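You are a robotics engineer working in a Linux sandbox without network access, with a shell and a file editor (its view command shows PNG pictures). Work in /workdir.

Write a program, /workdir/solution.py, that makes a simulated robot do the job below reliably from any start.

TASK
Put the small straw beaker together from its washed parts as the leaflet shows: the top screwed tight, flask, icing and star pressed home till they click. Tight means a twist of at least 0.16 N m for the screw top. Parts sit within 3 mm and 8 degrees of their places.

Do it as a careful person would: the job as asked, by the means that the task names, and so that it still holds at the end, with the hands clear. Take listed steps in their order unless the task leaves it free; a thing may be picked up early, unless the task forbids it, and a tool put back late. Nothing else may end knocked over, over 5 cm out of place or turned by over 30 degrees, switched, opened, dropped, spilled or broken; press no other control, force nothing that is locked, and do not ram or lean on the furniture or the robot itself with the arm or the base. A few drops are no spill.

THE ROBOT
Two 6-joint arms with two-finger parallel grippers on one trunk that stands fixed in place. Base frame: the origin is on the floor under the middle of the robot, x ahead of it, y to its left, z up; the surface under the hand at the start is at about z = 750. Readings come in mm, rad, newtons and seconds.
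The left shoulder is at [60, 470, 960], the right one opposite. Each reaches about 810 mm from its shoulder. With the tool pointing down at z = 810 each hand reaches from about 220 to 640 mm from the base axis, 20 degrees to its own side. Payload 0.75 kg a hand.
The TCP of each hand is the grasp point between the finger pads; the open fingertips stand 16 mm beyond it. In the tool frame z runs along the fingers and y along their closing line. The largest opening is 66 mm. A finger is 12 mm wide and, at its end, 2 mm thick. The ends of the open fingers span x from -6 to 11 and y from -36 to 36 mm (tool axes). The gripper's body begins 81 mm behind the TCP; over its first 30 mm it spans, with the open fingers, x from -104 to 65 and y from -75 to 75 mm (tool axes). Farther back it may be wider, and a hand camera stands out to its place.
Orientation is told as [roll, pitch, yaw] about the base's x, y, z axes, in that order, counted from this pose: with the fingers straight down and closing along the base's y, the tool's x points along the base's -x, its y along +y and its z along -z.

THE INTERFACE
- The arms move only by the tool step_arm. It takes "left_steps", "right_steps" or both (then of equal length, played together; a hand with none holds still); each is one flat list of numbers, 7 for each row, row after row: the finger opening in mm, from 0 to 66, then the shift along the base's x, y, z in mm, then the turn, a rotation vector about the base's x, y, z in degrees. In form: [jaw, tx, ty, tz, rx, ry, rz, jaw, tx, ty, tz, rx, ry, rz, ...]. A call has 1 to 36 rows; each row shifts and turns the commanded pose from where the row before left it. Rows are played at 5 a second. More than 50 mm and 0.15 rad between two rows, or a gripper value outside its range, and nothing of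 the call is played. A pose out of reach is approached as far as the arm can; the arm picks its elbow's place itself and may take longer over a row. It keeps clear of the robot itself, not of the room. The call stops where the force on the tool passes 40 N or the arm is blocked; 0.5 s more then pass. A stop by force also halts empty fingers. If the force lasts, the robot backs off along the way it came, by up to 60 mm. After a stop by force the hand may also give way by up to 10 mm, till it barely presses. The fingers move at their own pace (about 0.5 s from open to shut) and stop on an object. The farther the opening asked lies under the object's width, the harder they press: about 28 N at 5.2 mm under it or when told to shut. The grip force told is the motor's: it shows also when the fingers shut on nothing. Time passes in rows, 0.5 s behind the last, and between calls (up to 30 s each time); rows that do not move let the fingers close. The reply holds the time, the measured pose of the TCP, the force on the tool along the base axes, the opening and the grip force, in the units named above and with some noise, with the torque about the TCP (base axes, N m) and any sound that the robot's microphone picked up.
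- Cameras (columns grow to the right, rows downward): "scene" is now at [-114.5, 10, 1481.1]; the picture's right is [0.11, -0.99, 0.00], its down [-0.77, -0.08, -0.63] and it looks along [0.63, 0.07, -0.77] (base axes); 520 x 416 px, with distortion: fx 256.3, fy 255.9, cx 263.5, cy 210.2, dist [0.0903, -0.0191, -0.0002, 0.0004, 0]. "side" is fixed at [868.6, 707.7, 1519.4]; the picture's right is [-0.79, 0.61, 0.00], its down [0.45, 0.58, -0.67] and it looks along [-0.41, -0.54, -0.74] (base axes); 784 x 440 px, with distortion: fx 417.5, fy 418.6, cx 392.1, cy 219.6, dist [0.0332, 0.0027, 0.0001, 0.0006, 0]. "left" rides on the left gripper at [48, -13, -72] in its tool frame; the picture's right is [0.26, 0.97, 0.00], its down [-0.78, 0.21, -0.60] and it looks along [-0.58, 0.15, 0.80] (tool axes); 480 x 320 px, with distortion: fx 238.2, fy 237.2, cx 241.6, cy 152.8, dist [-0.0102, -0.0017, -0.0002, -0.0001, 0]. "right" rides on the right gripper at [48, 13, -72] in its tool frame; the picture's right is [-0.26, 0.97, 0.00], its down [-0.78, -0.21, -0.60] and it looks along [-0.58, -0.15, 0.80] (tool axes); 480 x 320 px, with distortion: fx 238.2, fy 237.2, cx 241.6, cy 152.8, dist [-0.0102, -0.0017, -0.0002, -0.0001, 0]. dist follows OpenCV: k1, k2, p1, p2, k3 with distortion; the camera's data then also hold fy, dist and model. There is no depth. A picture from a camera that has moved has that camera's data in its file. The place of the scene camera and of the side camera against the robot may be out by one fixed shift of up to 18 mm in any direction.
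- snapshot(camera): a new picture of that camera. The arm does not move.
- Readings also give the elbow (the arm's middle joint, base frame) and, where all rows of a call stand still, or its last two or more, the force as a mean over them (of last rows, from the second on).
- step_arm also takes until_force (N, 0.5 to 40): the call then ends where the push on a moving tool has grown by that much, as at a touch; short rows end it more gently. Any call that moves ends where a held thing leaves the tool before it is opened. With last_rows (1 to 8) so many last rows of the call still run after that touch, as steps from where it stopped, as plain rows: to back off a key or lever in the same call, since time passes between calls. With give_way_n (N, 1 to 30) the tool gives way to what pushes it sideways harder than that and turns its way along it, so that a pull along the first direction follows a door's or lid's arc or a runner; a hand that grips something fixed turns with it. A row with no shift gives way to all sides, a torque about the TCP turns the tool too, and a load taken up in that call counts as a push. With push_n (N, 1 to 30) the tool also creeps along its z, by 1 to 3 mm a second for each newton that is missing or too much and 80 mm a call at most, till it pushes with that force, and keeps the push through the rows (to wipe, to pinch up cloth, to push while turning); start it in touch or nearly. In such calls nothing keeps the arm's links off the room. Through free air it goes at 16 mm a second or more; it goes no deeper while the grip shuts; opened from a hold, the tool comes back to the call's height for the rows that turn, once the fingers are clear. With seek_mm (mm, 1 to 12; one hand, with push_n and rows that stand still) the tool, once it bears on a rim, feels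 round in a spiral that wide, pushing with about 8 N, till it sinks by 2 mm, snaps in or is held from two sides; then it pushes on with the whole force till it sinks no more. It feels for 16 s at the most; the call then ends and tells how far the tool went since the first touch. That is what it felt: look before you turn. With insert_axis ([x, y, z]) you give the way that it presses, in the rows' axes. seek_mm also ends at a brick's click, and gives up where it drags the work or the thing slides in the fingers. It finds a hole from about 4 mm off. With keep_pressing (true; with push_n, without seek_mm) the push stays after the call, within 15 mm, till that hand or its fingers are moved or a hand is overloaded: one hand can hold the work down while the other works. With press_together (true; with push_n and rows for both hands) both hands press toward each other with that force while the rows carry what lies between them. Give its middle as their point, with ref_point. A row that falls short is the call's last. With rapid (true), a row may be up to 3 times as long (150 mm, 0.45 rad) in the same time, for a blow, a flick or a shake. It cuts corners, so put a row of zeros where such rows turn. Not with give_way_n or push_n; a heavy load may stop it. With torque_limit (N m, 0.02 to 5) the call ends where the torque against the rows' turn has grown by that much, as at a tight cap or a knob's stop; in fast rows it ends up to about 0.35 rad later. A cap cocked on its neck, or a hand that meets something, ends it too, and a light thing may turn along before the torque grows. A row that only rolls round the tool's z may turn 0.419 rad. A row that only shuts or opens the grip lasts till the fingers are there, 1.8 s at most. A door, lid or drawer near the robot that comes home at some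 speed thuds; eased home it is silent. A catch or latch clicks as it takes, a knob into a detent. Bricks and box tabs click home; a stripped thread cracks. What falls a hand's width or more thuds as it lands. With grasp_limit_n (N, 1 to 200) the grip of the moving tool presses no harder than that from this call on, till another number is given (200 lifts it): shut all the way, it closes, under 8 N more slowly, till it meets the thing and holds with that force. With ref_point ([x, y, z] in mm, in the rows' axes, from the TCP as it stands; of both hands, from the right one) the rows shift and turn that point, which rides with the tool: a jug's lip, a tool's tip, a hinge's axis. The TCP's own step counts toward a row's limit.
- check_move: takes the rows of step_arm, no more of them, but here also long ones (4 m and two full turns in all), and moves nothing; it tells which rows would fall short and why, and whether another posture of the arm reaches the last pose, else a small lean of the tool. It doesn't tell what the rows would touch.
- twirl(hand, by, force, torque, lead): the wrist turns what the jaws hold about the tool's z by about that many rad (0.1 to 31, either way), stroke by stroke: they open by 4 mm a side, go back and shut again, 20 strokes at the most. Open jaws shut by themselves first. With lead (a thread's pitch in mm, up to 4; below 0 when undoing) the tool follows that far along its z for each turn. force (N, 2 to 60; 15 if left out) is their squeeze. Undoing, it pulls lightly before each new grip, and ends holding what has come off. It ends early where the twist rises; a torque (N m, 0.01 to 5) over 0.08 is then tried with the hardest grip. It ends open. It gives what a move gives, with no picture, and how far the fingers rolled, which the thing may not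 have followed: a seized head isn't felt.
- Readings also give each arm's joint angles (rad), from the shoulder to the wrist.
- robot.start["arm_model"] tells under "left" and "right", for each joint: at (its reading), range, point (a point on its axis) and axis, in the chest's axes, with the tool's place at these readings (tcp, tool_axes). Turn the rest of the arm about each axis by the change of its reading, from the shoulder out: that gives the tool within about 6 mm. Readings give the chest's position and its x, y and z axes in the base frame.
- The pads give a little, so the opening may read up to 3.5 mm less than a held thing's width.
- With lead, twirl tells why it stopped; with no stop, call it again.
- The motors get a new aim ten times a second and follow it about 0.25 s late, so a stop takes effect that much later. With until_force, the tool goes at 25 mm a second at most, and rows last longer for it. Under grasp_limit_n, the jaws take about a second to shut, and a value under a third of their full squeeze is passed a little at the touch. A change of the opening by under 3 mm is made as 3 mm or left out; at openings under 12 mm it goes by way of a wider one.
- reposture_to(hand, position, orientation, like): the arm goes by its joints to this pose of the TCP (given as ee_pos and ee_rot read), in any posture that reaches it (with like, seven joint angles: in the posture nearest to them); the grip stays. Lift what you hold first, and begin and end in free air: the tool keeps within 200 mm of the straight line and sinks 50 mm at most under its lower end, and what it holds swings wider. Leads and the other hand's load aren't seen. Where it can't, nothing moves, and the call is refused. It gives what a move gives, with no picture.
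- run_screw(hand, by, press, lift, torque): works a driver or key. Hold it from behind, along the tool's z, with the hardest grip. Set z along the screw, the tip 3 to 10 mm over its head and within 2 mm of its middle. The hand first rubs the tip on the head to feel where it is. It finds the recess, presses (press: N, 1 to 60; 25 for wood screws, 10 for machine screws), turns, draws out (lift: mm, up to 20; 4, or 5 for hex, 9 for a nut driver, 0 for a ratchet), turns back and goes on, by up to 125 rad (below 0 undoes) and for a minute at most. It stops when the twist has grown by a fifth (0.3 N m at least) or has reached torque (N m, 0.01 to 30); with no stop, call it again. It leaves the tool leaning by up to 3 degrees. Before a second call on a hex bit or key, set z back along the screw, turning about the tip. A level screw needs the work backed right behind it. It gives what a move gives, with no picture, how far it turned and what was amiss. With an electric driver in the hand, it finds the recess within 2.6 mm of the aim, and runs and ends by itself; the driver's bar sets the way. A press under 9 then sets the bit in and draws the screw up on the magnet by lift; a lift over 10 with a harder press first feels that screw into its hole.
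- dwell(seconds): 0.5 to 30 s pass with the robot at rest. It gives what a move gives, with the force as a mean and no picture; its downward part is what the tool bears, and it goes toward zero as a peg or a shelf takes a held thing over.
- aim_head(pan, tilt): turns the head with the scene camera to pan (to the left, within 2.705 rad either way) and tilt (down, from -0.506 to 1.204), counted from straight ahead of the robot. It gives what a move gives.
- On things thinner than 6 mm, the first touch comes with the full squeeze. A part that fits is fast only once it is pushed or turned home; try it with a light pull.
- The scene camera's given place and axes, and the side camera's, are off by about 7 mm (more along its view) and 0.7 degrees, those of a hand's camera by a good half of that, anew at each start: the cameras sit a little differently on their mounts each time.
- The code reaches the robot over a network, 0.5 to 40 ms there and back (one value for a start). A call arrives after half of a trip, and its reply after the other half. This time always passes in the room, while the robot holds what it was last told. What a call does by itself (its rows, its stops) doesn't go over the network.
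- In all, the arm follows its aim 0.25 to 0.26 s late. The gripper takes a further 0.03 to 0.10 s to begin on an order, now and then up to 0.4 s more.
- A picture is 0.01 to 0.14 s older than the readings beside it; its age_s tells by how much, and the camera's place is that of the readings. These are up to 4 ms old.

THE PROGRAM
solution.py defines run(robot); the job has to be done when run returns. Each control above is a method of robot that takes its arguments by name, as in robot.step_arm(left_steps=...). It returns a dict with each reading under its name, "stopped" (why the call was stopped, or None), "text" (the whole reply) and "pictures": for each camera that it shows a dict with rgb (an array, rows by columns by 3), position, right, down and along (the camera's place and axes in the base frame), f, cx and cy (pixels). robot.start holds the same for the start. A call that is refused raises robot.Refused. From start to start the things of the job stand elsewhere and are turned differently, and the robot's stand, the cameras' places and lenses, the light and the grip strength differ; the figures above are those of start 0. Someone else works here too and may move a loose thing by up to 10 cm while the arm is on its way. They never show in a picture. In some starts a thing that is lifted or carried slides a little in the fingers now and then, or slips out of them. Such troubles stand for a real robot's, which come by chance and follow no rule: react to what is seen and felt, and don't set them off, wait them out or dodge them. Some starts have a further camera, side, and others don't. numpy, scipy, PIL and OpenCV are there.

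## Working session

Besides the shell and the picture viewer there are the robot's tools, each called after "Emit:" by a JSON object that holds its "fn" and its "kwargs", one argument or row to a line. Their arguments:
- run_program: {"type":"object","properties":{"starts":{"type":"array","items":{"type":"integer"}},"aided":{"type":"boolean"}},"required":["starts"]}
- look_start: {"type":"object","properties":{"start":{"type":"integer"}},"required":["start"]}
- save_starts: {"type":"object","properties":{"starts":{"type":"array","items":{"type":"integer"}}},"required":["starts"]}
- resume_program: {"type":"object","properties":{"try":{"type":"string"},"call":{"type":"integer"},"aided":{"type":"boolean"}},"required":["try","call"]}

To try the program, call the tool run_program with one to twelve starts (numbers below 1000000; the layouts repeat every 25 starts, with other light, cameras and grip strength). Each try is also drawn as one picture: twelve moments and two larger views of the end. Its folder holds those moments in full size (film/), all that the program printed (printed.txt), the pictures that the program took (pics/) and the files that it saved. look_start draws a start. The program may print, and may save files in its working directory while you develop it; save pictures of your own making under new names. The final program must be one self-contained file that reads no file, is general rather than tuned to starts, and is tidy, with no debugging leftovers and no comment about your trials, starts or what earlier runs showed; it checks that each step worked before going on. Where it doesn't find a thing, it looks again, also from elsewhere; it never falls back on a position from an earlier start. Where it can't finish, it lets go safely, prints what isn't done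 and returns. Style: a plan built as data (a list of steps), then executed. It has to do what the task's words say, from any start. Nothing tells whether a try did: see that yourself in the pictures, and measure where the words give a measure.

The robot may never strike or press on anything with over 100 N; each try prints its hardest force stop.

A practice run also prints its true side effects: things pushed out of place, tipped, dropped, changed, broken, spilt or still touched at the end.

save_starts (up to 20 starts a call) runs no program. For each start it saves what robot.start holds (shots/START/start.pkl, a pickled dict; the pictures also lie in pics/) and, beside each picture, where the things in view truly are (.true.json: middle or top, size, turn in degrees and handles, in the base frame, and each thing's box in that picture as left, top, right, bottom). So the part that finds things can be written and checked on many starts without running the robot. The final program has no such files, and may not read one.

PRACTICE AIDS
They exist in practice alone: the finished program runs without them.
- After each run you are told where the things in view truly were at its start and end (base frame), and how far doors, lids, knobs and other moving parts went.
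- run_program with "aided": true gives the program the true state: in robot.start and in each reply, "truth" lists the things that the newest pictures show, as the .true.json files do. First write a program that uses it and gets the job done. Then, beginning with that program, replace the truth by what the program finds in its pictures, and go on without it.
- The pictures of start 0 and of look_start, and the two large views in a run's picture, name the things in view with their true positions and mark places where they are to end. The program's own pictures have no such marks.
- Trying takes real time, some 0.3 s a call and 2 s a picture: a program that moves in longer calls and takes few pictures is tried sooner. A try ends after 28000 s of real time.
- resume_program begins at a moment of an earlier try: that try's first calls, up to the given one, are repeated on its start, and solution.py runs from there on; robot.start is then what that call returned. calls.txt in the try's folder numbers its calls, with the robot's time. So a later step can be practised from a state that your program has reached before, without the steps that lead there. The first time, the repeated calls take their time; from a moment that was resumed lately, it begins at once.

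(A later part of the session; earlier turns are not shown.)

```bash
cd /workdir; sed -n 330,779p src/g_job.py
```

```text
        move = best_grasp(self.arms, body, body.part.grips, others, placer(body.part, places, rise, others))
        if move and move.cost < AWKWARD:
            return move
        stopovers = self.stopovers(step.part, places, rise)
        detour = self.shift(step.part, stopovers)
        if detour or move:
            return detour if move is None or detour and detour.cost < move.cost - 2 else move
        later = [later.part for later in PLAN[PLAN.index(step) + 1:] if later.part in self.things]
        for name in sorted(later, key=lambda name: np.linalg.norm(self.things[name].centre - body.centre))[:3]:
            if self.shift(step.part, stopovers, name):
                away = [(cost, pose) for cost, pose in self.stopovers(name) if np.linalg.norm(pose[:3, 3] - body.centre) > 220]
                move = self.shift(name, away)
                if move:
                    return move
        for brushing in (0.08, 0.16):
            move = self.shift(step.part, stopovers, brushing=brushing)
            if move:
                return move
        self.lose(step.part)
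        raise Setback(f"no hand can take the {step.part} to its place")

    def approach(self, step):
        """Brings a hand before the part to be taken next and measures it there; gives the move and the pose to shut in."""
        for _ in range(4):
            move = self.choose_move(step)
            arm, name = move.arm, move.part.name
            before = self.things[name].pose
            tool = before @ inverse(move.hold.pose)
            note(f"pick {name} {arm.hand} cost {move.cost:.1f} direct {not move.stopovers} lean {move.hold.lean} open {move.opening} tool z {tool[:3, 2].round(2)} q {np.degrees(arm.solve(tool)).round()}")  #dbg
            self.make_way(arm, arm.solve(tool))
            arm.jaw = OPEN
            self.travel(arm, arm.solve(backed_off(tool, 60)))
            views, seen = [self.rig.view(arm.hand)], self.things[name].anew(LOOSE)
            if support(self.measure(views, [seen]), seen) > 0.55:
                self.things[name] = seen
            else:
                self.lose(name)
                seen = self.identify(views, name, around(seen.centre, 130))
            if seen:
                now = steadied(seen, before) @ inverse(move.hold.pose)
                if np.linalg.norm(now[:3, 3] - tool[:3, 3]) < 15 and np.linalg.norm(rotvec_of(now[:3, :3] @ tool[:3, :3].T)) < 0.25:
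                    return move, now
            elif not self.look_for(name):
                break
        raise Setback(f"the {step.part} is not found where it was seen")

    def close_on(self, arm, tool, move):
        """Goes the last stretch to a grasp and shuts the fingers."""
        grip, way = move.hold.grip, way_in(tool)
        arm.jaw = move.opening
        arm.glide(backed_off(tool, grip.depth + 14), way, grip.pad, within=0.9)
        if arm.glide(tool, way, grip.pad, within=1.2, pace=6) > 3:
            raise Setback("the fingers met something on their way")
        arm.set_jaw(0, grip.squeeze)
        note(f" shut {arm.posture.width} force {self.rig.reading[arm.hand + '_gripper_force']} at {arm.miss(tool, grip.pad, way)[:2]}")  #dbg
        if not max(0.65 * grip.width - 2, 0.8) < arm.posture.width < grip.width + 6:
            raise Setback("the fingers missed")

    def widen_gap(self, arm, astride, pad):
        """Pushes the seal against its peg from behind, which doubles the gap on the other side."""
        arm.jaw = 49
        arm.glide(shifted(astride, 9 * Z), -Z, pad, within=1.2)
        arm.glide(astride, -Z, pad, within=1.5, pace=5)
        arm.glide(shifted(astride, 6.6 * astride[:3, 1]), astride[:3, 1], pad, within=1.5, pace=3, feel=3)
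        peek(self, arm.hand, 'pushed')  #dbg
        arm.set_jaw(57)
        arm.glide(shifted(arm.pose, 11 * Z), Z, pad, within=3, pace=8)

    def pinch(self, arm, tool, move):
        """Takes the seal by the top of its wall, with the corner of one fingertip inside it."""
        grip, outward, first = move.hold.grip, tool[:3, 1], self.things["seal"].centre
        deep = shifted(tool, -PINCH * Z)
        if "board" in self.things and np.linalg.norm(apply(inverse(self.things["board"].pose @ ON_BOARD["seal"]), first)) < 6:
            self.widen_gap(arm, shifted(deep, -grip.closing * outward), grip.pad)
        arm.jaw = 7
        for aside in (0, 0, -0.7, 0.7):
            arm.glide(shifted(deep, self.things["seal"].centre - first + 7 * Z), -Z, grip.pad, within=1.2)
            seen = self.things["seal"].anew(LOOSE)
            if support(self.measure([self.rig.view(arm.hand)], [seen]), seen) < 0.4:
                break
            self.things["seal"] = seen
            goal = shifted(deep, seen.centre - first + (aside + (arm.posture.width - 7) / 2) * outward)
            arm.glide(shifted(goal, 4.5 * Z), -Z, grip.pad, within=0.5, pace=2)
            left = arm.glide(goal, -Z, grip.pad, within=0.9, pace=1.5, feel=3.5)
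            note(f" pinch attempt {left:.1f} {arm.miss(goal, grip.pad, -Z)[0]:.1f} out {-arm.miss(goal, grip.pad, -Z)[1] @ outward:.1f} w {arm.posture.width}"); peek(self, arm.hand, 'pinch')  #dbg
            if left < 1.2:
                arm.set_jaw(0)
                note(f" pinched {arm.posture.width} at {arm.miss(goal, grip.pad, -Z)[:2]}")  #dbg
                break
            arm.glide(shifted(goal, 9 * Z), Z, grip.pad, within=2, pace=4)
        if not 1 < arm.posture.width < 5:
            raise Setback("the fingers missed")

    def pick(self, step):
        """Takes up the step's part, or one that is in its way; gives the move."""
        move, tool = self.approach(step)
        arm, part = move.arm, move.part
        (self.pinch if part.name == "seal" else self.close_on)(arm, tool, move)
        arm.held, arm.hold = Body(part, inverse(arm.pose) @ self.things.pop(part.name).pose, HELD, arm.hand), move.hold
        self.lift(arm)
        self.rig.clicks = self.presses = 0
        self.look_in_hand(arm)
        return move

    def lift(self, arm):
        """Raises the held part straight up till it is off whatever it stands on or in."""
        own, others = apply(arm.held_pose, arm.held.part.cloud), Room(self.clouds()).points
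        within = cKDTree(own[:, :2]).query(others[:, :2], distance_upper_bound=8)[0] < 8
        height = np.clip(others[within, 2].max(initial=0) - own[:, 2].min() + 9, 14, 130)
        arm.glide(shifted(arm.pose, height * Z), Z, arm.hold.grip.pad, within=4, pace=10, feel=18)
        arm.follow([arm.raised(arm.aim, 30)], pace=15, rest=1)

    def choose_place(self, arm, places, rise):
        hold = Hold(arm.hold.grip, arm.held.pose)
        return best_place(arm, arm.held.part, hold, places, rise, Room(self.clouds()), -2)[1]

    def set_down(self, arm, places=()):
        """Puts what the hand holds on the table: in the best of the places, or else anywhere free."""
        place = self.choose_place(arm, places, 30)
        if place is None:
            place = self.choose_place(arm, [(0, pose) for pose in self.spare_poses(arm.held.part)], 30)
        if place is None:
            raise Setback(f"the {arm.held.part.name} cannot be laid down as it is held")
        self.travel(arm, arm.solve(shifted(place, 45 * Z) @ inverse(arm.held.pose)))
        self.look_in_hand(arm)
        arm.glide(shifted(place, -1.5 * Z) @ inverse(arm.held.pose), -Z, arm.hold.grip.pad, within=3, pace=12, feel=5)
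        self.let_go(arm)

    def let_go(self, arm, slides=0.0):
        """Opens the fingers where the part is and backs away from it."""
        body = Body(arm.held.part, shifted(arm.held_pose, -slides * Z))
        self.things[body.part.name], arm.held = body, None
        extras = (5,) if arm.hold.grip.corner else (5, 8, 14, 24)
        arm.set_jaw(best_opening(arm, arm.joints, arm.hold.grip.width, Room(self.clouds()), extras)[0])
        arm.back_away()

    def line_up(self, arm, step):
        """Measures the held part and the beaker together, from two sides with the free hand's camera."""
        onto = self.things[step.onto].pose
        lowered = arm.cloud() - (arm.held_pose[2, 3] - onto[2, 3] - step.seat - step.slides) * Z
        views = self.look_at(self.other(arm), apply(onto, step.gate * Z) + 8 * Z, 26, keep_clear=[lowered])
        views.append(self.rig.view(arm.hand))
        before, held = dict(self.things), arm.held
        seen = self.measure_beaker(views)
        if seen["beaker"] < 0.45:
            self.things, arm.held = before, held
            self.find_beaker(views)
        if seen[step.part] < 0.55:
            arm.held = held
            self.look_in_hand(arm)
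            seen = self.measure_beaker(views)
        if seen[step.part] < 0.4:
            self.set_down(arm)
            raise Setback(f"the {step.part} could not be made out in the fingers")

    def work_down(self, arm, seated):
        """Lowers a part that is through its gate; where it catches, eases it up and tries a little to the side."""
        foot, aside = arm.held.pose[:3, 3], np.zeros(3)
        for hop in range(HOPS):
            left = arm.glide(shifted(seated, aside - Z), -Z, foot, within=2.5, pace=3.5, feel=3.5)
            note(f" hop attempt {hop}: {left:.1f}")  #dbg
            if left < 6 or hop == HOPS - 1:
                return
            peek(self, self.other(arm).hand, 'hop')  #dbg
            aside, drag = turn(2.4 * hop * Z) @ X, arm.drag
            arm.glide(shifted(seated, aside + (left + 1.5) * Z), Z, foot, within=1.2, pace=2)
            arm.way, arm.drag = -Z, drag

    def insert(self, arm, step):
        """Brings the held part over the beaker and lowers it to its seat; gives the tool's pose for that."""
        places, rise = self.places(step)
        place = self.choose_place(arm, places, rise)
        if place is None:
            self.set_down(arm, self.stopovers(step.part, places, rise))
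            raise Setback(f"the {step.part} sat too badly in the fingers")
        self.travel(arm, arm.solve(shifted(place, (rise + 14) * Z) @ inverse(arm.held.pose)))
        arm.glide(shifted(place, rise * Z) @ inverse(arm.held.pose), -Z, arm.held.pose[:3, 3], within=2)
        for attempt in range(4):
            self.line_up(arm, step)
            places, rise = self.places(step)
            place = min((pose for _, pose in places), key=lambda pose: angle_between(pose[:3, 0], place[:3, 0]))
            if not step.in_line:
                place = frame(place[:3, 3], swing(arm.held_pose[:3, 2], Z) @ arm.held_pose[:3, :3])
            foot, seated = arm.held.pose[:3, 3], place @ inverse(arm.held.pose)
            gate = apply(self.things[step.onto].pose, step.gate * Z)[2]
            if arm.hold.grip.closing:
                seated = shifted(seated, max(gate + 1.5 - apply(seated, hand_corners(0))[:, 2].min(), 0) * Z)
            travel = max(gate - apply(seated, foot)[2], 0)
            seated = shifted(seated, dbg_offset(step))  #dbg
            arm.glide(shifted(seated, (travel + 3) * Z), -Z, foot, within=step.within, pace=10)
            arm.glide(shifted(seated, max(travel - 4, 0) * Z), -Z, foot, within=0.7 if step.slides else 1.5, pace=2, feel=5)
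            left = arm.miss(seated, foot, -Z)[0]
            note(f" {step.part} attempt {attempt}: {left:.1f} of {travel:.1f} left; {arm.miss(seated, foot, -Z)[1].round(1)}")  #dbg
            if left < max(travel - 2.5, 2):
                if travel > 8:
                    self.work_down(arm, seated)
                return seated
            peek(self, self.other(arm).hand, 'in')  #dbg
            arm.glide(shifted(seated, (rise + 10) * Z), Z, foot, within=3, pace=8, feel=20)
            arm.glide(shifted(seated, rise * Z), -Z, foot, within=2)
        self.set_down(arm)
        raise Setback(f"the {step.part} did not go onto the {step.onto}")

    def put_on(self, step):
        """Gets the step's part from wherever it is into its place, and lets go of it."""
        arm = next((arm for arm in self.arms if arm.held), None)
        if arm and arm.held.part.name != step.part:
            self.set_down(arm)
            raise Setback("another part was still in the hand")
        for _ in range(4):
            if not (arm and arm.held):
                move = self.pick(step)
                arm = move.arm
                if move.stopovers:
                    self.set_down(arm, move.stopovers)
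        if arm.held is None:
            raise Setback(f"the {step.part} still lies badly")
        if step.onto is None:
            self.set_down(arm, self.places(step)[0])
            return self.inspect(step, [self.rig.view(arm.hand)])
        seated = self.insert(arm, step)
        if step.finish == "click":
            arm.press(seated, arm.held.pose[:3, 3], 26)
        self.let_go(arm, step.slides if step.finish != "screw" else 0)
        return self.inspect(step, self.glance(arm))

    # ---- checking and finishing

    def misfit(self, step):
        """How far the part is over its seat and off its axis, and by how many degrees it leans and is turned."""
        own = self.things[step.part].pose
        onto = self.things[step.onto].pose if step.onto else frame(own[:3, 3] * [1, 1, 0] + TABLE * Z)
        pose = inverse(onto) @ own
        turned = wrap(heading(own[:, 0]) - heading(self.things["collar"].pose[:, 0]), np.pi) if step.in_line else 0
        return pose[2, 3] - step.seat, np.hypot(*pose[:2, 3]), angle_between(pose[:3, 2], Z) / DEG, abs(turned) / DEG

    def threaded(self, step):
        """Whether the part is on the beaker's axis, if perhaps not yet all the way down."""
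        if step.part not in self.things:
            return False
        high, off, lean, turned = self.misfit(step)
        if step.onto is None:
            spots, own = self.building_spots(), self.things[step.part].pose[:3, 3]
            return lean < 5 and any(cost < spots[0][0] + 0.5 and np.linalg.norm(spot - own) < 14 for cost, spot in spots)
        leeway = 1.7 if step.finish == "square" else 1
        return (-4 < high < step.gate - step.seat + 2 and off < 4 * leeway and lean < 14 * leeway
                and (turned < 5 or self.rig.clicks > 0))

    def seated(self, step):
        high, off, lean, _ = self.misfit(step)
        return self.threaded(step) and high < (1.3 if step.finish == "square" else 2.0) and off < 2.6 and lean < 5

    def inspect(self, step, views):
        """Measures where the step's part is on the beaker; looks closer and longer if it is not plainly seated."""
        before = dict(self.things)
        seen = self.measure_beaker(views, step.part)
        note(f"misfit {step.part} {np.round(self.misfit(step), 1)} support {seen[step.part]:.2f}")  #dbg
        if seen[step.part] < 0.55 or not (self.seated(step) or step.finish == "screw" and self.threaded(step)):
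            self.things = before
            self.lose(step.part)
            if not self.find_on_beaker(step):
                raise Setback(f"the {step.part} is not seen on the beaker")

    def find_on_beaker(self, step):
        """Looks for a part at all heights over its seat; tells whether it was found."""
        before, part, tried = self.things, PARTS[step.part], []
        last = self.last_seen.get(step.part, np.eye(4))
        seat = frame(apply(before[step.onto].pose, step.seat * Z) if step.onto else last[:3, 3], turn(heading(last[:, 0]) * Z))
        heights = np.arange(0, step.gate - step.seat + 6, 8)
        point = apply(seat, part.mesh.vertices[:, 2].max() * Z)
        views = self.look_at(self.nearest_free_arm(point), point, 26, keep_clear=[apply(seat, part.sparse + high * Z) for high in heights])
        for high in heights:
            self.things = {**before, step.part: Body(part, shifted(seat, high * Z))}
            seen = self.measure_beaker(views, step.part)
            tried.append((seen[step.part], seen["beaker"], self.things))
            if seen[step.part] > 0.7:
                break
        agreed, standing, things = max(tried, key=lambda entry: entry[0])
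        self.things = things; note(f"misfit {step.part} {np.round(self.misfit(step), 1)} closer look {agreed:.2f} {standing:.2f}")  #dbg
        self.things = things if agreed > 0.4 else before
        if step.onto and agreed <= 0.4 and standing < 0.3:
            self.find_beaker(views)
        return agreed > 0.4

    def search(self, step):
        """Finds a lost part again: on the beaker first if it was lost over it, and else on the table first."""
        ways = [lambda: self.look_for(step.part), lambda: step.onto and self.find_on_beaker(step)]
        if step.onto and np.linalg.norm((self.last_seen.get(step.part, 0) - self.things[step.onto].pose)[:2, 3]) < 30:
            ways.reverse()
        if not any(way() for way in ways):
            raise Setback(f"the {step.part} is nowhere to be seen")

    def press_home(self, step):
        """Presses the part down with the fingertips, set on it either side of its axis."""
        body = self.things[step.part]
        crown = body.part.crown
        move = best_grasp(self.arms, body, [crown], self.clouds(step.part))
        if move is None:
            raise Setback(f"no hand can press on the {step.part}")
        arm, upright = move.arm, frame(rotation=swing(body.pose[:3, 2], Z) @ body.pose[:3, :3])
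        arm.jaw = OPEN
        self.travel(arm, arm.solve(shifted(body.pose @ inverse(move.hold.pose), 45 * Z)))
        self.measure_beaker(self.glance(arm), step.part)
        tool = shifted(upright, self.things[step.part].pose[:3, 3]) @ inverse(move.hold.pose)
        seated = shifted(tool, -(self.misfit(step)[0] + 3) * Z)
        arm.jaw = crown.width
        arm.glide(shifted(tool, 14 * Z), -Z, crown.pad, within=1)
        arm.glide(shifted(seated, -2 * Z), -Z, crown.pad, within=1.2, pace=5)
        arm.press(seated, crown.pad, 30 if step.finish == "click" else min(5 + 7 * self.presses, 20))
        self.presses += 1
        arm.glide(shifted(tool, 20 * Z), Z, crown.pad, within=3, pace=8, feel=20)
        arm.jaw = OPEN
        arm.follow([arm.raised(arm.aim, 35)], pace=15, rest=2)
        return arm

    def square_up(self, step):
        """Shuts the fingers round the seal and the flange under it, one way and across, to centre the one on the other."""
        seat = apply(self.things[step.onto].pose, step.seat * Z)
        arm, first = min(itertools.product(self.arms, np.arange(0, 360, 15) * DEG), key=lambda way: sum(
            strain(way[0].solve(frame(seat + 40 * Z, tool_rotation(way[1] + across)))) for across in (0, np.pi / 2)))
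        for yaw in (first, first + np.pi / 2):
            rotation = tool_rotation(yaw)
            arm.jaw = OPEN
            self.travel(arm, arm.solve(frame(seat + 55 * Z, rotation)))
            self.measure_beaker(self.glance(arm), step.part)
            seat = apply(self.things[step.onto].pose, step.seat * Z)
            tool = frame(seat - rotation @ [FINGER_MIDDLE, 0, FINGER_TIP - 3], rotation)
            arm.jaw = 60
            arm.glide(shifted(tool, 12 * Z), -Z, within=1.5)
            arm.glide(tool, -Z, within=1.2, pace=5)
            arm.set_jaw(0, 6)
            peek(self, OTHER[arm.hand], 'sq'); note(f"square {arm.posture.width}")  #dbg
            arm.set_jaw(54)
            arm.back_away()
        self.presses += 1
        return arm

    def screw(self, step):
        """One hand steadies the flask while the other, upright over the top, twirls it tight."""
        top, flask = self.things[step.part], self.things["flask"]
        options = []
        for turner in self.arms:
            tools = [frame(apply(top.pose, TWIRL_HEIGHT * Z), tool_rotation(yaw * DEG)) for yaw in range(0, 360, 10)]
            tool = min(tools, key=lambda tool: strain(turner.solve(tool)))
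            if strain(turner.solve(shifted(tool, 50 * Z))) < np.inf:
                sweep = [turner.cloud(turner.solve(tool) + roll * np.eye(6)[5]) for roll in np.linspace(-3, 3, 9)]
                move = best_grasp([self.other(turner)], flask, STEADYING, [*self.clouds("flask"), *sweep])
                if move:
                    options.append((move.cost + strain(turner.solve(tool)), turner, tool, move))
        if not options:
            raise Setback("the hands cannot get at the top and the flask together")
        _, turner, tool, move = min(options, key=lambda option: option[0])
        holder = move.arm
        note(f"screw {turner.hand} holder cost {move.cost:.1f} z {(flask.pose @ inverse(move.hold.pose))[:3, 2].round(2)} open {move.opening}")  #dbg
        turner.jaw = holder.jaw = OPEN
        self.travel(holder, holder.solve(backed_off(flask.pose @ inverse(move.hold.pose), 70)))
        holder.steadying = True
        self.travel(turner, turner.solve(shifted(tool, 50 * Z)))
        self.measure_beaker(self.glance(holder), step.part)
        self.close_on(holder, steadied(self.things["flask"], flask.pose) @ inverse(move.hold.pose), move)
        self.measure_beaker(self.glance(turner), step.part)
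        tool = frame(apply(self.things[step.part].pose, TWIRL_HEIGHT * Z), tool[:3, :3])
        turner.glide(shifted(tool, 20 * Z), -Z, within=0.8)
        turner.glide(tool, -Z, within=0.8, pace=6)
        for _ in range(5):
            reply = self.rig.call("twirl", hand=turner.hand, by=6.0, force=20, torque=0.3, lead=3)
            note(f"twirled {reply['stopped']} w {turner.posture.width} {turner.miss(tool, np.zeros(3), -Z)} F {turner.force} {holder.force} q {np.degrees(turner.joints).round()} T {reply[turner.hand + '_wrist_torque']}")  #dbg
            self.tight = "rose to the torque" in f"{reply['stopped']} {reply['text']}"
            if self.tight or reply["stopped"]:
                break
        turner.aim = turner.joints
        turner.set_jaw(OPEN)
        turner.back_away()
        turner.settle()
        holder.set_jaw(OPEN)
        holder.steadying = False
        holder.back_away()
        return turner

    def done(self, step):
        finished = {"click": self.rig.clicks > 0 or self.presses > 2, "screw": self.tight}
        return self.seated(step) and finished.get(step.finish, True)

    def carry_out(self, step):
        """One go at a step, from wherever its part is now; ends with the part checked in its place."""
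        if not self.things:
            self.survey()
            save_state(self, "surveyed")  #dbg
        if step.part not in self.things and not any(arm.held for arm in self.arms):
            self.search(step)
        if not self.threaded(step) or self.presses > 2 and not self.seated(step):
            self.put_on(step)
        if self.threaded(step) and not self.done(step) and step.onto:
            arm = {"screw": self.screw, "square": self.square_up}.get(step.finish, self.press_home)(step)
            self.inspect(step, self.glance(arm))
        if not self.done(step):
            raise Setback(f"the {step.part} is not home")
        self.built[step.part] = self.built.get(step.onto, 0) + step.seat

    def recover(self, setback):
        """Gets the hands out of whatever they were in the middle of."""
        for arm in self.arms:
            arm.steadying = False
            if arm.held and (isinstance(setback, Slip) and setback.arm is arm or arm.posture.width < 0.8):
                self.last_seen[arm.held.part.name] = arm.held_pose
                arm.held = None
        for arm in sorted(self.arms, key=lambda arm: arm.pose[2, 2]):
            if Room(self.clouds()).gap(arm, arm.joints, arm.posture.width, arm.load) < 15:
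                if arm.held:
                    self.lift(arm)
                else:
                    arm.set_jaw(min(arm.posture.width + 12, OPEN))
                    arm.back_away()
            arm.settle()

    def achieve(self, step):
        """Takes the step, again if need be; tells whether it was done."""
        for _ in range(ATTEMPTS):
            try:
                if self.setback:
                    setback, self.setback = self.setback, None
                    self.recover(setback)
                self.carry_out(step)
                return True
            except (Setback, np.linalg.LinAlgError) as setback:
                print(f"{step.part}: {setback}")
                note(f"SETBACK {step.part}: {setback}"); save_state(self, f"setback{DBG['calls']}")  #dbg
                self.setback = setback
        return False

    def withdraw(self):
        """Lays down whatever is still held and takes the hands away."""
        for arm in self.arms:
            try:
                if arm.held:
                    self.set_down(arm)
                arm.jaw = arm.jaw if arm.held else OPEN
                self.park(arm)
            except Setback as setback:
                print(f"the {arm.hand} hand stays where it is: {setback}")


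def run(robot):
    job = Job(robot)
    for step in PLAN:
        if not job.achieve(step):
            break
    job.withdraw()
    missing = [step.part for step in PLAN if step.part not in job.built]
    print("Not done: " + ", ".join(missing) if missing else "The beaker is put together.")
```

```bash
cd /workdir; cat src/c_vision.py; cat dev/k.sh dev/m.sh dev/off.py dev/hooks.py dev/run_dev.py dev/build.py
```

```text
# ---------------------------------------------------------------- fitting models to pictures

RESTING = (15, 15, 0.4, 0.3 * DEG, 0.3 * DEG, 15 * DEG)
LOOSE = (8, 8, 0.8, 1.5 * DEG, 1.5 * DEG, 10 * DEG)
HELD = (2, 2, 2, 4 * DEG, 4 * DEG, 4 * DEG)


class Unknown:
    """Numbers to be estimated, with the spread that is expected of them around zero."""

    def __init__(self, spread):
        self.spread = np.array(spread, float)
        self.x = np.zeros(len(spread))


@dataclass
class Posture:
    """An arm as its motors tell it."""
    pose: np.ndarray
    joints: np.ndarray
    width: float


class Calibration(Unknown):
    """How an arm and its camera differ from their readings: base pose, joint zeros, camera mount."""

    def __init__(self, hand):
        super().__init__([6, 6, 3, DEG, DEG, 1.5 * DEG, DEG, DEG, 2 * DEG, 2 * DEG, 2 * DEG,
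                          3, 3, 3, 0.6 * DEG, 0.6 * DEG, 0.6 * DEG])
        self.hand = hand
        self.told_mount = None

    def base(self):
        rotation, shoulder = turn(self.x[3:6]), SHOULDER[self.hand]
        return frame(shoulder + self.x[:3] - rotation @ shoulder, rotation)

    def zeros(self):
        return np.append(0, self.x[6:11])

    def correction(self, joints):
        true = self.base() @ forward(self.hand, joints + self.zeros())[0]
        return true @ inverse(forward(self.hand, joints)[0])

    def tool(self, posture):
        return self.correction(posture.joints) @ posture.pose

    def mount(self):
        return self.told_mount @ frame(self.x[11:14], turn(self.x[14:17]))


class Body(Unknown):
    """A thing in the room, in a hand or on a base; x shifts it, turns it about its middle and squashes it in the grip."""

    def __init__(self, part, home, spread=RESTING, hand=None, squash=0.0, base=None):
        super().__init__([*spread, 0.1 if hand and part.soft else 1e-4])
        self.x[6] = squash
        self.part, self.home, self.hand, self.base = part, home, hand, base
        self.pivot = apply(home, part.mesh.centre)

    @property
    def pose(self):
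        rotation = turn(self.x[3:6])
        pose = frame(self.pivot + self.x[:3] - rotation @ self.pivot, rotation) @ self.home
        return self.base.pose @ pose if self.base else pose

    @property
    def centre(self):
        return apply(self.pose, self.part.mesh.centre)

    def anew(self, spread):
        return Body(self.part, self.pose, spread, self.hand, self.x[6])

    def pose_in(self, view):
        return view.tool(self.hand) @ np.diag([1, 1 - self.x[6], 1, 1]) @ self.pose if self.hand else self.pose


class HandPiece:
    """A finger (side 1 or -1), placed by the opening read with each picture, or the gripper's body (side 0)."""

    def __init__(self, hand, side):
        self.part, self.hand, self.side = HAND_PIECES[side], hand, side
        self.base = None

    def pose_in(self, view):
        return view.tool(self.hand) @ frame(self.side * view.postures[self.hand].width / 2 * Y)


class View(Unknown):
    """A hand camera's picture; x is the small error of the pose that it was taken from."""

    def __init__(self, hand, picture, postures, calibrations):
        super().__init__([0.3, 0.3, 0.3, 0.06 * DEG, 0.06 * DEG, 0.06 * DEG])
        self.hand, self.postures, self.calibrations = hand, postures, calibrations
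        axes = np.column_stack([picture["right"], picture["down"], picture["along"]])
        self.told = frame(picture["position"], Rotation.from_matrix(axes).as_matrix())
        self.focal = np.array([picture["f"], picture.get("fy", picture["f"])])
        self.middle = np.array([picture["cx"], picture["cy"]])
        self.radial = picture.get("dist", (0, 0))[:2]
        self.height, self.width = picture["rgb"].shape[:2]
        self.fingers = [HandPiece(hand, side) for side in (-1, 1)]
        self.hands = self.fingers + [HandPiece(OTHER[hand], side) for side in (-1, 0, 1)]
        self.rgb = balanced(picture["rgb"])

    def tool(self, hand):
        calibration, posture = self.calibrations[hand], self.postures[hand]
        if hand != self.hand:
            return calibration.tool(posture)
        told = self.told @ frame(self.x[:3], turn(self.x[3:])) @ inverse(calibration.told_mount)
        return calibration.correction(posture.joints) @ told

    def camera(self):
        return self.tool(self.hand) @ self.calibrations[self.hand].mount()

    def sees(self, body):
        """The body's pose in the camera's frame."""
        return inverse(self.camera()) @ body.pose_in(self)

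    def project(self, points):
        flat = points[..., :2] / np.maximum(points[..., 2:], 1.0)
        square = np.minimum((flat ** 2).sum(-1, keepdims=True), 2.0)
        return flat * (1 + square * (self.radial[0] + square * self.radial[1])) * self.focal + self.middle

    def inside(self, pixels, margin=0):
        return np.all((pixels >= margin) & (pixels <= [self.width - 1 - margin, self.height - 1 - margin]), -1)

    def shows(self, body):
        """Whether some of the body is within the picture, and near enough to be of use."""
        points = apply(self.sees(body), body.part.sparse)
        return (self.inside(self.project(points), 4) & (points[:, 2] > 20) & (points[:, 2] < 700)).any()

    def triangles(self, body):
        """The body's faces that are turned to the camera, in the camera's frame."""
        pose, mesh = self.sees(body), body.part.mesh
        corners = apply(pose, mesh.vertices)[mesh.faces[mesh.facing(inverse(pose)[:3, 3])]]
        return corners[corners[:, :, 2].min(1) > 3]

    def mask(self, *bodies):
        mask = np.zeros((self.height, self.width), np.uint8)
        for body in bodies:
            for corners in np.clip(self.project(self.triangles(body)) * 8, -1e5, 1e5).round().astype(np.int32):
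                cv2.fillConvexPoly(mask, corners, 1, shift=3)
        return mask


def balanced(rgb):
    """The picture with its commonest colour, the table's, made neutral."""
    rgb = rgb.astype(np.float32)
    pixels = rgb[::4, ::4].reshape(-1, 3)
    light = pixels.mean(1)
    pixels = pixels[(light >= np.percentile(light, 45)) & (light < 245)]
    if len(pixels) == 0:
        return rgb
    level = np.median(pixels.mean(1))
    cast = np.median(pixels / (pixels.mean(1, keepdims=True) + 1e-3), axis=0)
    return (rgb / np.maximum(cast, 0.3) * (120 / max(level, 20))).astype(np.float32)


def likeness(rgb, part):
    """From 0 to 1: how much these colours are the part's."""
    ratio = chroma(rgb) / part.colour
    strength = np.clip((np.abs(ratio) - 0.25) / 0.35, 0, 1)
    return strength * np.exp(-(np.angle(ratio) / 0.35) ** 4)


def covered(points, triangles, slack):
    """Which points, in the camera's frame, lie behind one of the triangles."""
    if len(points) == 0:
        return np.zeros(0, bool)
    rays = points / points[:, 2:]
    flat = triangles[:, :, :2] / triangles[:, :, 2:]
    near = np.all((flat.max(1) >= rays[:, :2].min(0)) & (flat.min(1) <= rays[:, :2].max(0)), 1)
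    triangles = triangles[near & (np.abs(np.linalg.det(triangles)) > 1e-3)]
    shares = np.linalg.inv(triangles).astype(np.float32)
    a, b, c = (rays.astype(np.float32) @ shares[:, :, k].T for k in range(3))
    return ((a >= 0) & (b >= 0) & (c >= 0) & ((a + b + c) * (points[:, 2:] - slack) > 1)).any(1)


def outline(view, body, others):
    """Visible points of the body's edges, their normals in the picture, and which bound its shape."""
    pose, mesh = view.sees(body), body.part.mesh
    front = mesh.facing(inverse(pose)[:3, 3])[mesh.sides]
    ends = apply(pose, mesh.vertices)[mesh.edges]
    rim = front[:, 0] != front[:, 1]
    chosen = np.flatnonzero((rim | (mesh.sharp & front.all(1))) & (ends[:, :, 2].min(1) > 3))
    lengths = np.linalg.norm(np.diff(view.project(ends[chosen]), axis=1)[:, 0], axis=1)
    total = np.cumsum(np.minimum(lengths, 600))
    marks = np.arange(1.5, total[-1] if len(total) else 0, 3.0)
    slot = np.searchsorted(total, marks)
    share = ((total[slot] - marks) / np.minimum(lengths[slot], 600))[:, None]
    edge = chosen[slot]
    points = ends[edge, 0] * share + ends[edge, 1] * (1 - share)
    planes = np.cross(ends[edge, 0], ends[edge, 1])
    planes *= -np.sign((planes * apply(pose, mesh.middles[mesh.sides[edge, 0]])).sum(1))[:, None]
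    normals = planes[:, :2] / (np.linalg.norm(planes[:, :2], axis=1, keepdims=True) + 1e-9)
    keep = view.inside(view.project(points), 4) & body.part.trusted(apply(inverse(pose), points))
    points, normals, edge, share = points[keep], normals[keep], edge[keep], share[keep]
    step = np.c_[normals / view.focal, np.zeros(len(points))] * points[:, 2:]
    own = view.triangles(body)
    keep = ~covered(points + 0.05 * step, own, 0.6)
    others = [view.triangles(other) for other in others if other.part is not body.part]
    for side in (-2.5, 2.5) if others else ():
        keep &= ~covered(points + side * step, np.vstack(others), -1.5)
    outer = rim[edge] & ~covered(points + 1.5 * step, own, -1e4)
    return apply(inverse(pose), points[keep]), normals[keep], outer[keep]


@dataclass
class Match:
    """Points of a body's edges and the lines in a picture that they were found on."""
    view: View
    body: Body
    points: np.ndarray
    normals: np.ndarray
    found: np.ndarray
    weights: np.ndarray
    outer: np.ndarray

    def misses(self):
        pixels = self.view.project(apply(self.view.sees(self.body), self.points))
        return ((pixels - self.found) * self.normals).sum(1)

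    def agreed(self):
        """Which of the points that bound the body's shape were found where they belong."""
        return ((np.abs(self.misses()) < 1.0) & (self.weights > 0.25))[self.outer]


def match(view, body, others, reach):
    """Looks for each edge point along its normal, up to reach pixels off."""
    part = body.part
    points, normals, outer = outline(view, body, [*others, *view.hands])
    if reach > 3 and not part.clear:
        points, normals, outer = points[outer], normals[outer], outer[outer]
    pixels = view.project(apply(view.sees(body), points))
    if len(points) == 0:
        return Match(view, body, points, normals, pixels, np.zeros(0), outer)
    offsets = np.arange(-reach - 3, reach + 3.1, 0.5)
    lines = pixels[:, None] + offsets[:, None] * normals[:, None]
    along = (normals[:, ::-1] * [-1, 1])[:, None]
    colours = sum(cv2.remap(view.rgb, (lines + k * along).astype(np.float32), None, cv2.INTER_CUBIC,
                            borderMode=cv2.BORDER_REPLICATE) for k in (-1, 0, 1)) / 3
    within, beyond = colours[:, 3:-9], colours[:, 9:-3]
    slope = colours[:, 7:-5] - colours[:, 5:-7]
    change = beyond - within
    change -= 0.6 * change.mean(-1, keepdims=True)
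    contrast = np.linalg.norm(change, axis=-1)
    steepness = np.maximum((slope * change).sum(-1) / (contrast + 1e-6), 0)
    if part.colour is None:
        fitting = np.where(part.stands_out(np.maximum(within, 0)) > part.stands_out(np.maximum(beyond, 0)), 1.0, 0.1)
    else:
        fitting = likeness(colours[:, 2:-10], part) * (1 - 0.6 * likeness(colours[:, 10:-2], part))
    fitting = np.where(outer[:, None], fitting, 0.4)
    offsets = offsets[6:-6]
    peak = np.zeros(steepness.shape, bool)
    peak[:, 1:-1] = (steepness[:, 1:-1] >= steepness[:, :-2]) & (steepness[:, 1:-1] > steepness[:, 2:])
    quality = peak * fitting * steepness / (steepness + 6)
    best = np.clip(np.argmax(quality * np.exp(-0.5 * (offsets / reach) ** 2), 1), 1, len(offsets) - 2)
    rows = np.arange(len(points))
    before, top, after = (steepness[rows, best + k] for k in (-1, 0, 1))
    offset = offsets[best] + 0.25 * np.clip((after - before) / (2 * top - before - after + 1e-6), -1, 1)
    weights = np.where(top > 2.5, quality[rows, best], 0)
    return Match(view, body, points, normals, pixels + offset[:, None] * normals, weights, outer)


def adjust(matches, unknowns, tolerance=0.7, rounds=3):
    """Robust least squares of the unknowns on the matched edges; gives their covariance."""
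    sizes = np.cumsum([0] + [len(unknown.x) for unknown in unknowns])
    columns = {id(unknown): np.arange(a, b) for unknown, a, b in zip(unknowns, sizes, sizes[1:])}
    prior = np.concatenate([unknown.spread for unknown in unknowns]) ** -2.0
    matches = [m for m in matches if len(m.points)]
    links = [sensitivity(m, [u for u in unknowns if bears_on(u, m)]) for m in matches]
    for _ in range(rounds):
        normal = np.diag(prior)
        gradient = prior * np.concatenate([unknown.x for unknown in unknowns])
        for m, (used, link) in zip(matches, links):
            if not used:
                continue
            seen = apply(m.view.sees(m.body), m.points)
            pull = m.normals * m.view.focal / seen[:, 2:]
            pull = np.c_[pull, -(pull * seen[:, :2]).sum(1) / seen[:, 2]]
            jacobian = (pull[:, :, None] * np.c_[seen, np.ones(len(seen))][:, None]).reshape(-1, 12) @ link
            misses = ((m.view.project(seen) - m.found) * m.normals).sum(1)
            weights = m.weights / (1 + (misses / tolerance) ** 2) ** 2 / max(tolerance, 0.8) ** 2
            index = np.concatenate([columns[id(unknown)] for unknown in used])
            normal[np.ix_(index, index)] += jacobian.T @ (jacobian * weights[:, None])
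            gradient[index] += jacobian.T @ (misses * weights)
        step = np.linalg.solve(normal, -gradient)
        for unknown in unknowns:
            unknown.x += step[columns[id(unknown)]]
    return np.linalg.inv(normal)


def bears_on(unknown, m):
    if isinstance(unknown, Calibration):
        return unknown.hand in (m.view.hand, m.body.hand)
    return unknown is m.view or unknown is m.body or unknown is m.body.base


def sensitivity(m, unknowns, step=1e-5):
    """How the body moves in the camera's frame with each of the unknown numbers."""
    back, changes = inverse(m.view.sees(m.body)), []
    for unknown in unknowns:
        for k in range(len(unknown.x)):
            unknown.x[k] += step
            changes.append((m.view.sees(m.body) @ back - np.eye(4))[:3].ravel() / step)
            unknown.x[k] -= step
    return unknowns, np.array(changes).T


def refine(views, bodies, others, reaches=(12, 6, 3, 2), moving_views=True):
    """Fits the bodies to the pictures, from coarse to fine; gives the last matches."""
    for reach in reaches:
        matches = [match(view, body, others, reach) for view in views for body in bodies]
        adjust(matches, [*bodies, *views] if moving_views else bodies, max(reach / 3, 0.5))
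    return matches


def support(matches, *bodies, doubt=4):
    """The share of the bodies' visible outline that the pictures bear out."""
    agreed = np.concatenate([[], *(m.agreed() for m in matches if m.body in bodies)])
    return agreed.sum() / (len(agreed) + doubt)


def calibrate_mount(view):
    """Places the camera on its hand by the fingers' edges, trying from several sides."""
    calibration, tried = view.calibrations[view.hand], []
    for start in itertools.product((-4, 0, 4), repeat=3):
        calibration.x[11:] = [*start, 0, 0, 0]
        for reach in (12, 8, 4):
            matches = [match(view, finger, [], reach) for finger in view.fingers]
            adjust(matches, [calibration], reach / 3, 2)
        tried.append((np.concatenate([m.agreed() for m in matches]).mean(), list(calibration.x)))
        if tried[-1][0] > 0.95:
            break
    calibration.x[:] = max(tried)[1]
#!/bin/bash
# usage: k.sh run-pattern [from] [to]   key lines
d=$(ls -d /workdir/runs/${1:-0}* | tail -1); echo $d; grep -E "^[0-9]+ (pick|SETBACK|misfit|screw|square|twirled|== [a-z]+ |Trace| [a-z]+ attempt| shut| pinched|  >> (heard|stopped))" $d/notes.txt | awk -v t=${2:-0} -v u=${3:-99999} '$1>=t && $1<=u' | sed 's/np.float64//g; s/array//g; s/  */ /g; s/ direct True//; s/ tool z.*//; s/ force [0-9.]* at.*//; s/ at ((.*//; s/ w [0-9.]* ((.*//; s/stopped in row.*hand): //; s/; the commanded.*//; s/ cpu [0-9]*//' | sed -E 's/([0-9]\.[0-9][0-9])[0-9]+/\1/g; s/^[0-9]+ (shut|pinched|misfit|>>|[a-z]+ attempt|twirled|square)/\1/' | cut -c1-110 | awk '{ if ($2=="==" || $2=="SETBACK") printf "\n%s", $0; else printf " | %s", $0 } END {print ""}'
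#!/bin/bash
# usage: m.sh cols scale [glob] [run pattern]
d=$(ls -d /workdir/runs/${4:-0}* | tail -1); rm -f /workdir/view/a.png; python /workdir/dev/mont.py /workdir/view/a.png $1 $2 $(eval ls $d/${3:-m*}.jpg)
from core import *
exec(open('/workdir/dev/hooks.py').read())
def note(t): print(t)
class R: pass
def offline(run,name):
    import glob
    d=sorted(glob.glob(f'/workdir/runs/{run}*'))[-1]
    S=pickle.load(open(f'{d}/state_{name}.pkl','rb')); r=R(); r.start=S.get('reading') or load_views(os.path.basename(d))[-1][2]; r.Refused=Exception
    return load_job(r,f'{d}/state_{name}.pkl')


# ---------------------------------------------------------------- development hooks
import pickle, time, os, traceback
NAMES=dict(boot='boot',band='band',collar='collar',sieve='sieve',seal='seal',straw='straw',loop='loop',flask='flask',top='screw top',icing='icing',star='star',board='board',leaflet='leaflet')
DBG=dict(t=0,views=[],truth={},n=0,notes=None,calls=0,cpu=time.process_time(),t0=time.time())
def note(text):
    if DBG['notes'] is None: DBG['notes']=open('notes.txt','w')
    DBG['notes'].write(f"{DBG['t']:.0f} {text}\n"); DBG['notes'].flush()
def take_truth(reply):
    for t in reply.get('truth') or []:
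        for n in NAMES:
            if NAMES[n] in t['name']: DBG['truth'][n]=t
def log_reply(reply,rig=None,args={}):
    for h,a in rig.arms.items():
        if h+'_steps' in args:
            with open('joints.pkl','ab') as f: pickle.dump((h,reply['t'],a.aim,a.posture.pose,a.joints,a.force,reply[h+'_wrist_torque'],len(args[h+'_steps'])//7),f)
    DBG['t']=reply['t']; DBG['calls']+=1; take_truth(reply)
    for line in reply['text'].split('\n'):
        if not line.startswith(('t:','left_','right_','left joints al','right joints al','chest','head ','stops so')) and line.strip(): note('  >> '+line[:300])
def log_view(rig,hand,reply):
    take_truth(reply); DBG['calls']+=reply is not rig.robot.start
    P=dict(reply['pictures'][hand]); P['rgb']=cv2.imencode('.png',P['rgb'])[1]
    with open('views.pkl','ab') as f: pickle.dump((hand,P,{k:v for k,v in rig.reading.items() if k not in('pictures','truth')},dict(DBG['truth'])),f)
    DBG['n']+=1
def home_of(n,t):
    c=np.array(t['centre']); yaw=t['yaw']*DEG; R=turn(yaw*Z)
    if n=='leaflet': return frame([*(c-96.5*R[:,1])[:2],750],R)
    if n=='board': return frame([c[0],c[1],750],R)
    if n=='flask' and t['tilt']>45: R=R@turn(np.pi/2*Y)
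    else: R=R@turn(t['tilt']*DEG*X)
    return frame(c-R@PARTS[n].mesh.centre,R)
def overlay(view,matches,s=2):
    im=cv2.resize((255*np.clip(view.rgb/255,0,1)**.75).astype(np.uint8)[:,:,::-1],None,fx=s,fy=s,interpolation=cv2.INTER_CUBIC)
    for m in matches:
        if m.view is not view or not len(m.points): continue
        px=view.project(apply(view.sees(m.body),m.points)); r=m.misses()
        for p,w,e,o in zip(px,m.weights,r,m.outer):
            c=((0,255,0) if o else (255,255,0)) if abs(e)<1 and w>.25 else (0,0,255)
            cv2.circle(im,tuple(((p+.5)*s*8-4).astype(int)),7,c,-1,cv2.LINE_AA,3)
    return im
def describe(job,b):
    P=job.rig.arms[b.hand].pose@b.pose if b.hand else b.pose; t=DBG['truth'].get(b.part.name)
    return f"{b.part.name} at {P[:3,3].round(1)} tilt {angle_between(P[:3,2],Z)/DEG:.1f} d {b.x[:3].round(1)} {(b.x[3:6]/DEG).round(1)} sq {b.x[6]:.2f}"+(f" true-est {(t['centre']-apply(P,b.part.mesh.centre)).round(1)} tilt {t['tilt']}" if t else '')
def sketch(job,views,matches,bodies):
    for k,v in enumerate(views): cv2.imwrite(f"m{DBG['n']:03d}_{k}_{bodies[0].part.name}.jpg",overlay(v,matches))
    for b in [b for b in bodies if b.part.name not in list(job.built)[1:-1]]: note(f"  m{DBG['n']:03d} {support(matches,b):.2f} {describe(job,b)}")
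    if len(bodies)>2: note('  parts '+' '.join(f"{b.part.name} {support(matches,b):.2f} {b.x[:3].round(1)}" for b in bodies if b.part.name in list(job.built)[1:]))
def dbg_offset(step):
    if step.part=='seal' and DBG.get('seal_off'):
        DBG['seal_off']=False; a=np.random.uniform(0,6.3); note(f'OFFSET seal {a:.1f}'); return turn(a*Z)@X*2.5+2.5*Z
    return np.zeros(3)
def peek(job,hand,tag):
    v=job.rig.view(hand); cv2.imwrite(f"m{DBG['n']:03d}_{tag}.jpg",overlay(v,[]))
    note('  truth '+'; '.join(f"{n} {t['centre']} {t['tilt']}° {t['foot_top_z']}" for n,t in DBG['truth'].items() if n in list(job.built)[-1:]+[a.held.part.name for a in job.arms if a.held]))
def save_state(job,name):
    S=dict(calls=DBG['calls'],clicks=job.rig.clicks,tight=job.tight,last_seen=job.last_seen,built=dict(job.built),things={n:b.pose for n,b in job.things.items()},arms=[(a.calibration.x.copy(),a.calibration.told_mount,a.aim,a.jaw) for a in job.arms],truth=dict(DBG['truth']),held=[a.held and (a.held.part.name,a.held.pose,a.held.x[6],[*a.held.part.grips,*a.held.part.shifting].index(a.hold.grip)) for a in job.arms],reading={k:v for k,v in job.rig.reading.items() if k not in('pictures','truth')})
    pickle.dump(S,open(f'state_{name}.pkl','wb')); note(f"== {name} call {DBG['calls']} cpu {time.process_time()-DBG['cpu']:.0f} real {time.time()-DBG['t0']:.0f}")
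def load_job(robot,path):
    S=pickle.load(open(path,'rb')); job=Job.__new__(Job); rig=job.rig=Rig.__new__(Rig); rig.robot,rig.reading,rig.clicks=robot,robot.start,S.get('clicks',0); job.rounds=itertools.count(); job.tight,job.presses,job.setback,job.last_seen=S.get('tight',False),0,None,S.get('last_seen',{})
    if 'left_ee_pos' not in rig.reading: rig.reading=robot.dwell(seconds=.5)
    rig.arms={h:Arm(rig,h) for h in HANDS}; job.arms=list(rig.arms.values())
    for a,(x,m,aim,jaw) in zip(job.arms,S['arms']): a.calibration.x[:]=x; a.calibration.told_mount=m; a.aim=aim; a.jaw=jaw; a.slack=np.zeros(6)
    DBG['calls']=S.get('calls',0); job.built={}
    for st in PLAN[:len(S['built'])]: job.built[st.part]=job.built.get(st.onto,0)+st.seat
    pass; job.things={n:Body(PARTS[n],P) for n,P in S['things'].items()}; DBG['truth']=S['truth']
    for a,h in zip(job.arms,S.get('held',())):
        if h: a.held=Body(PARTS[h[0]],h[1],HELD,a.hand,h[2]); a.hold=Hold([*PARTS[h[0]].grips,*PARTS[h[0]].shifting][h[3]],h[1])
    return job

def run(robot):
    try:
        if RESUME: job=load_job(robot,RESUME)
        else: job=Job(robot)
        for step in PLAN[len(job.built):STOP]:
            save_state(job,step.part)
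            if not job.achieve(step): break
        save_state(job,'end')
        if STOP is None: job.withdraw()
        print('built',len(job.built),'t',DBG['t'])
    except Exception:
        note(traceback.format_exc()); save_state(job,'fail'); print(traceback.format_exc()[-400:])
import sys,glob,re
src=''.join(open(f).read() for f in sorted(glob.glob('/workdir/src/*.py')))
if sys.argv[1:2]==['final']:
    src=''.join(l for l in src.splitlines(True) if '#dbg' not in l)
else:
    stop=sys.argv[1] if len(sys.argv)>1 else 'None'; res=repr('/workdir/runs/'+sys.argv[2]) if len(sys.argv)>2 and sys.argv[2]!='-' else 'None'
    src+=open('/workdir/dev/hooks.py').read()+f'STOP={stop}\nRESUME={res}\n'+open('/workdir/dev/run_dev.py').read()
    if len(sys.argv)>3: src+=open(sys.argv[3]).read()
open('/workdir/solution.py','w').write(src); compile(src,'s','exec'); print(len(src.splitlines()),'lines')
if len(sys.argv)>2 and sys.argv[2]!='-':
    import pickle; print('resume at call',pickle.load(open('/workdir/runs/'+sys.argv[2],'rb')).get('calls'))
```

```bash
cd /workdir; ls runs/042_start107; dev/k.sh 042_start107 | sed -n '/pick icing/,$p' | cut -c1-200; cat /tmp/j.py
```

```text
calls.txt
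film
film.png
joints.pkl
m015_0_boot.jpg
m016_0_boot.jpg
m017_0_boot.jpg
m018_0_boot.jpg
m019_0_flask.jpg
m020_0_flask.jpg
m023_0_flask.jpg
m023_1_flask.jpg
m023_2_flask.jpg
m024_0_flask.jpg
m024_1_flask.jpg
m024_2_flask.jpg
m025_hop.jpg
m026_hop.jpg
m028_0_flask.jpg
m028_1_flask.jpg
m030_0_flask.jpg
m030_1_flask.jpg
m032_0_flask.jpg
m032_1_flask.jpg
m034_0_flask.jpg
m034_1_flask.jpg
m035_0_band.jpg
m036_0_band.jpg
m039_0_band.jpg
m039_1_band.jpg
m039_2_band.jpg
m041_0_band.jpg
m041_1_band.jpg
m042_0_collar.jpg
m043_0_collar.jpg
m046_0_collar.jpg
m046_1_collar.jpg
m046_2_collar.jpg
m048_0_collar.jpg
m048_1_collar.jpg
m049_0_sieve.jpg
m050_0_sieve.jpg
m053_0_sieve.jpg
m053_1_sieve.jpg
m053_2_sieve.jpg
m055_0_sieve.jpg
m055_1_sieve.jpg
m056_0_seal.jpg
m057_0_seal.jpg
m072_0_seal.jpg
m073_0_seal.jpg
m076_0_seal.jpg
m076_1_seal.jpg
m076_2_seal.jpg
m078_0_seal.jpg
m078_1_seal.jpg
m080_0_seal.jpg
m080_1_seal.jpg
m082_0_seal.jpg
m082_1_seal.jpg
m083_sq.jpg
m085_0_seal.jpg
m085_1_seal.jpg
m086_sq.jpg
m088_0_seal.jpg
m088_1_seal.jpg
m089_0_top.jpg
m090_0_top.jpg
m093_0_top.jpg
m093_1_top.jpg
m093_2_top.jpg
m095_0_top.jpg
m095_1_top.jpg
m097_0_top.jpg
m097_1_top.jpg
m099_0_top.jpg
m099_1_top.jpg
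m101_0_top.jpg
m101_1_top.jpg
m103_0_top.jpg
m103_1_top.jpg
m105_0_top.jpg
m105_1_top.jpg
m107_0_top.jpg
m107_1_top.jpg
m108_0_straw.jpg
m109_0_straw.jpg
m112_0_straw.jpg
m112_1_straw.jpg
m112_2_straw.jpg
m114_0_straw.jpg
m114_1_straw.jpg
m116_0_straw.jpg
m116_1_straw.jpg
m117_0_loop.jpg
m118_0_loop.jpg
m121_0_loop.jpg
m121_1_loop.jpg
m121_2_loop.jpg
m123_0_loop.jpg
m123_1_loop.jpg
m124_0_icing.jpg
m125_0_icing.jpg
m128_0_icing.jpg
m128_1_icing.jpg
m128_2_icing.jpg
m129_hop.jpg
m130_hop.jpg
m132_0_icing.jpg
m132_1_icing.jpg
m133_0_star.jpg
m134_0_star.jpg
m135_0_star.jpg
m136_0_star.jpg
m137_0_star.jpg
m140_0_star.jpg
m140_1_star.jpg
m140_2_star.jpg
m142_0_star.jpg
m142_1_star.jpg
notes.txt
pics
printed.txt
solution.py
state_band.pkl
state_boot.pkl
state_collar.pkl
state_end.pkl
state_flask.pkl
state_icing.pkl
state_loop.pkl
state_seal.pkl
state_setback438.pkl
state_setback449.pkl
state_setback702.pkl
state_sieve.pkl
state_star.pkl
state_straw.pkl
state_surveyed.pkl
state_top.pkl
views.pkl
1150 == icing call 912 real 1913 | 1150 pick icing left cost 2.9 lean 0 open 66.0 | shut 51.0 | icing attempt 0: 20.7 of 25.0 left; [ 1. -1. 0.] | hop attempt 0: 6.9 | hop attempt 1: 7.8 | hop attempt
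1233 == star call 996 real 2084 | 1233 pick star right cost 8.4 direct False lean -105 open 39 | shut 14.0 | 1297 pick star right cost 7.8 lean 70 open 64 | shut 38.6 | star attempt 0: 15.4 of 20.0 le
1368 == end call 1108 real 2301
import pickle,sys,numpy as np
np.set_printoptions(precision=1,suppress=True)
f=open(f'/workdir/runs/{sys.argv[1]}/joints.pkl','rb'); a,b=map(float,sys.argv[2:4])
while True:
    try: h,t,aim,pose,j,F,T,n=pickle.load(f)
    except EOFError: break
    if a<=t<=b: print(h,round(t,1),n,pose[:3,3],'F',F,'T',T,'dq',(aim-j)*1000)
```

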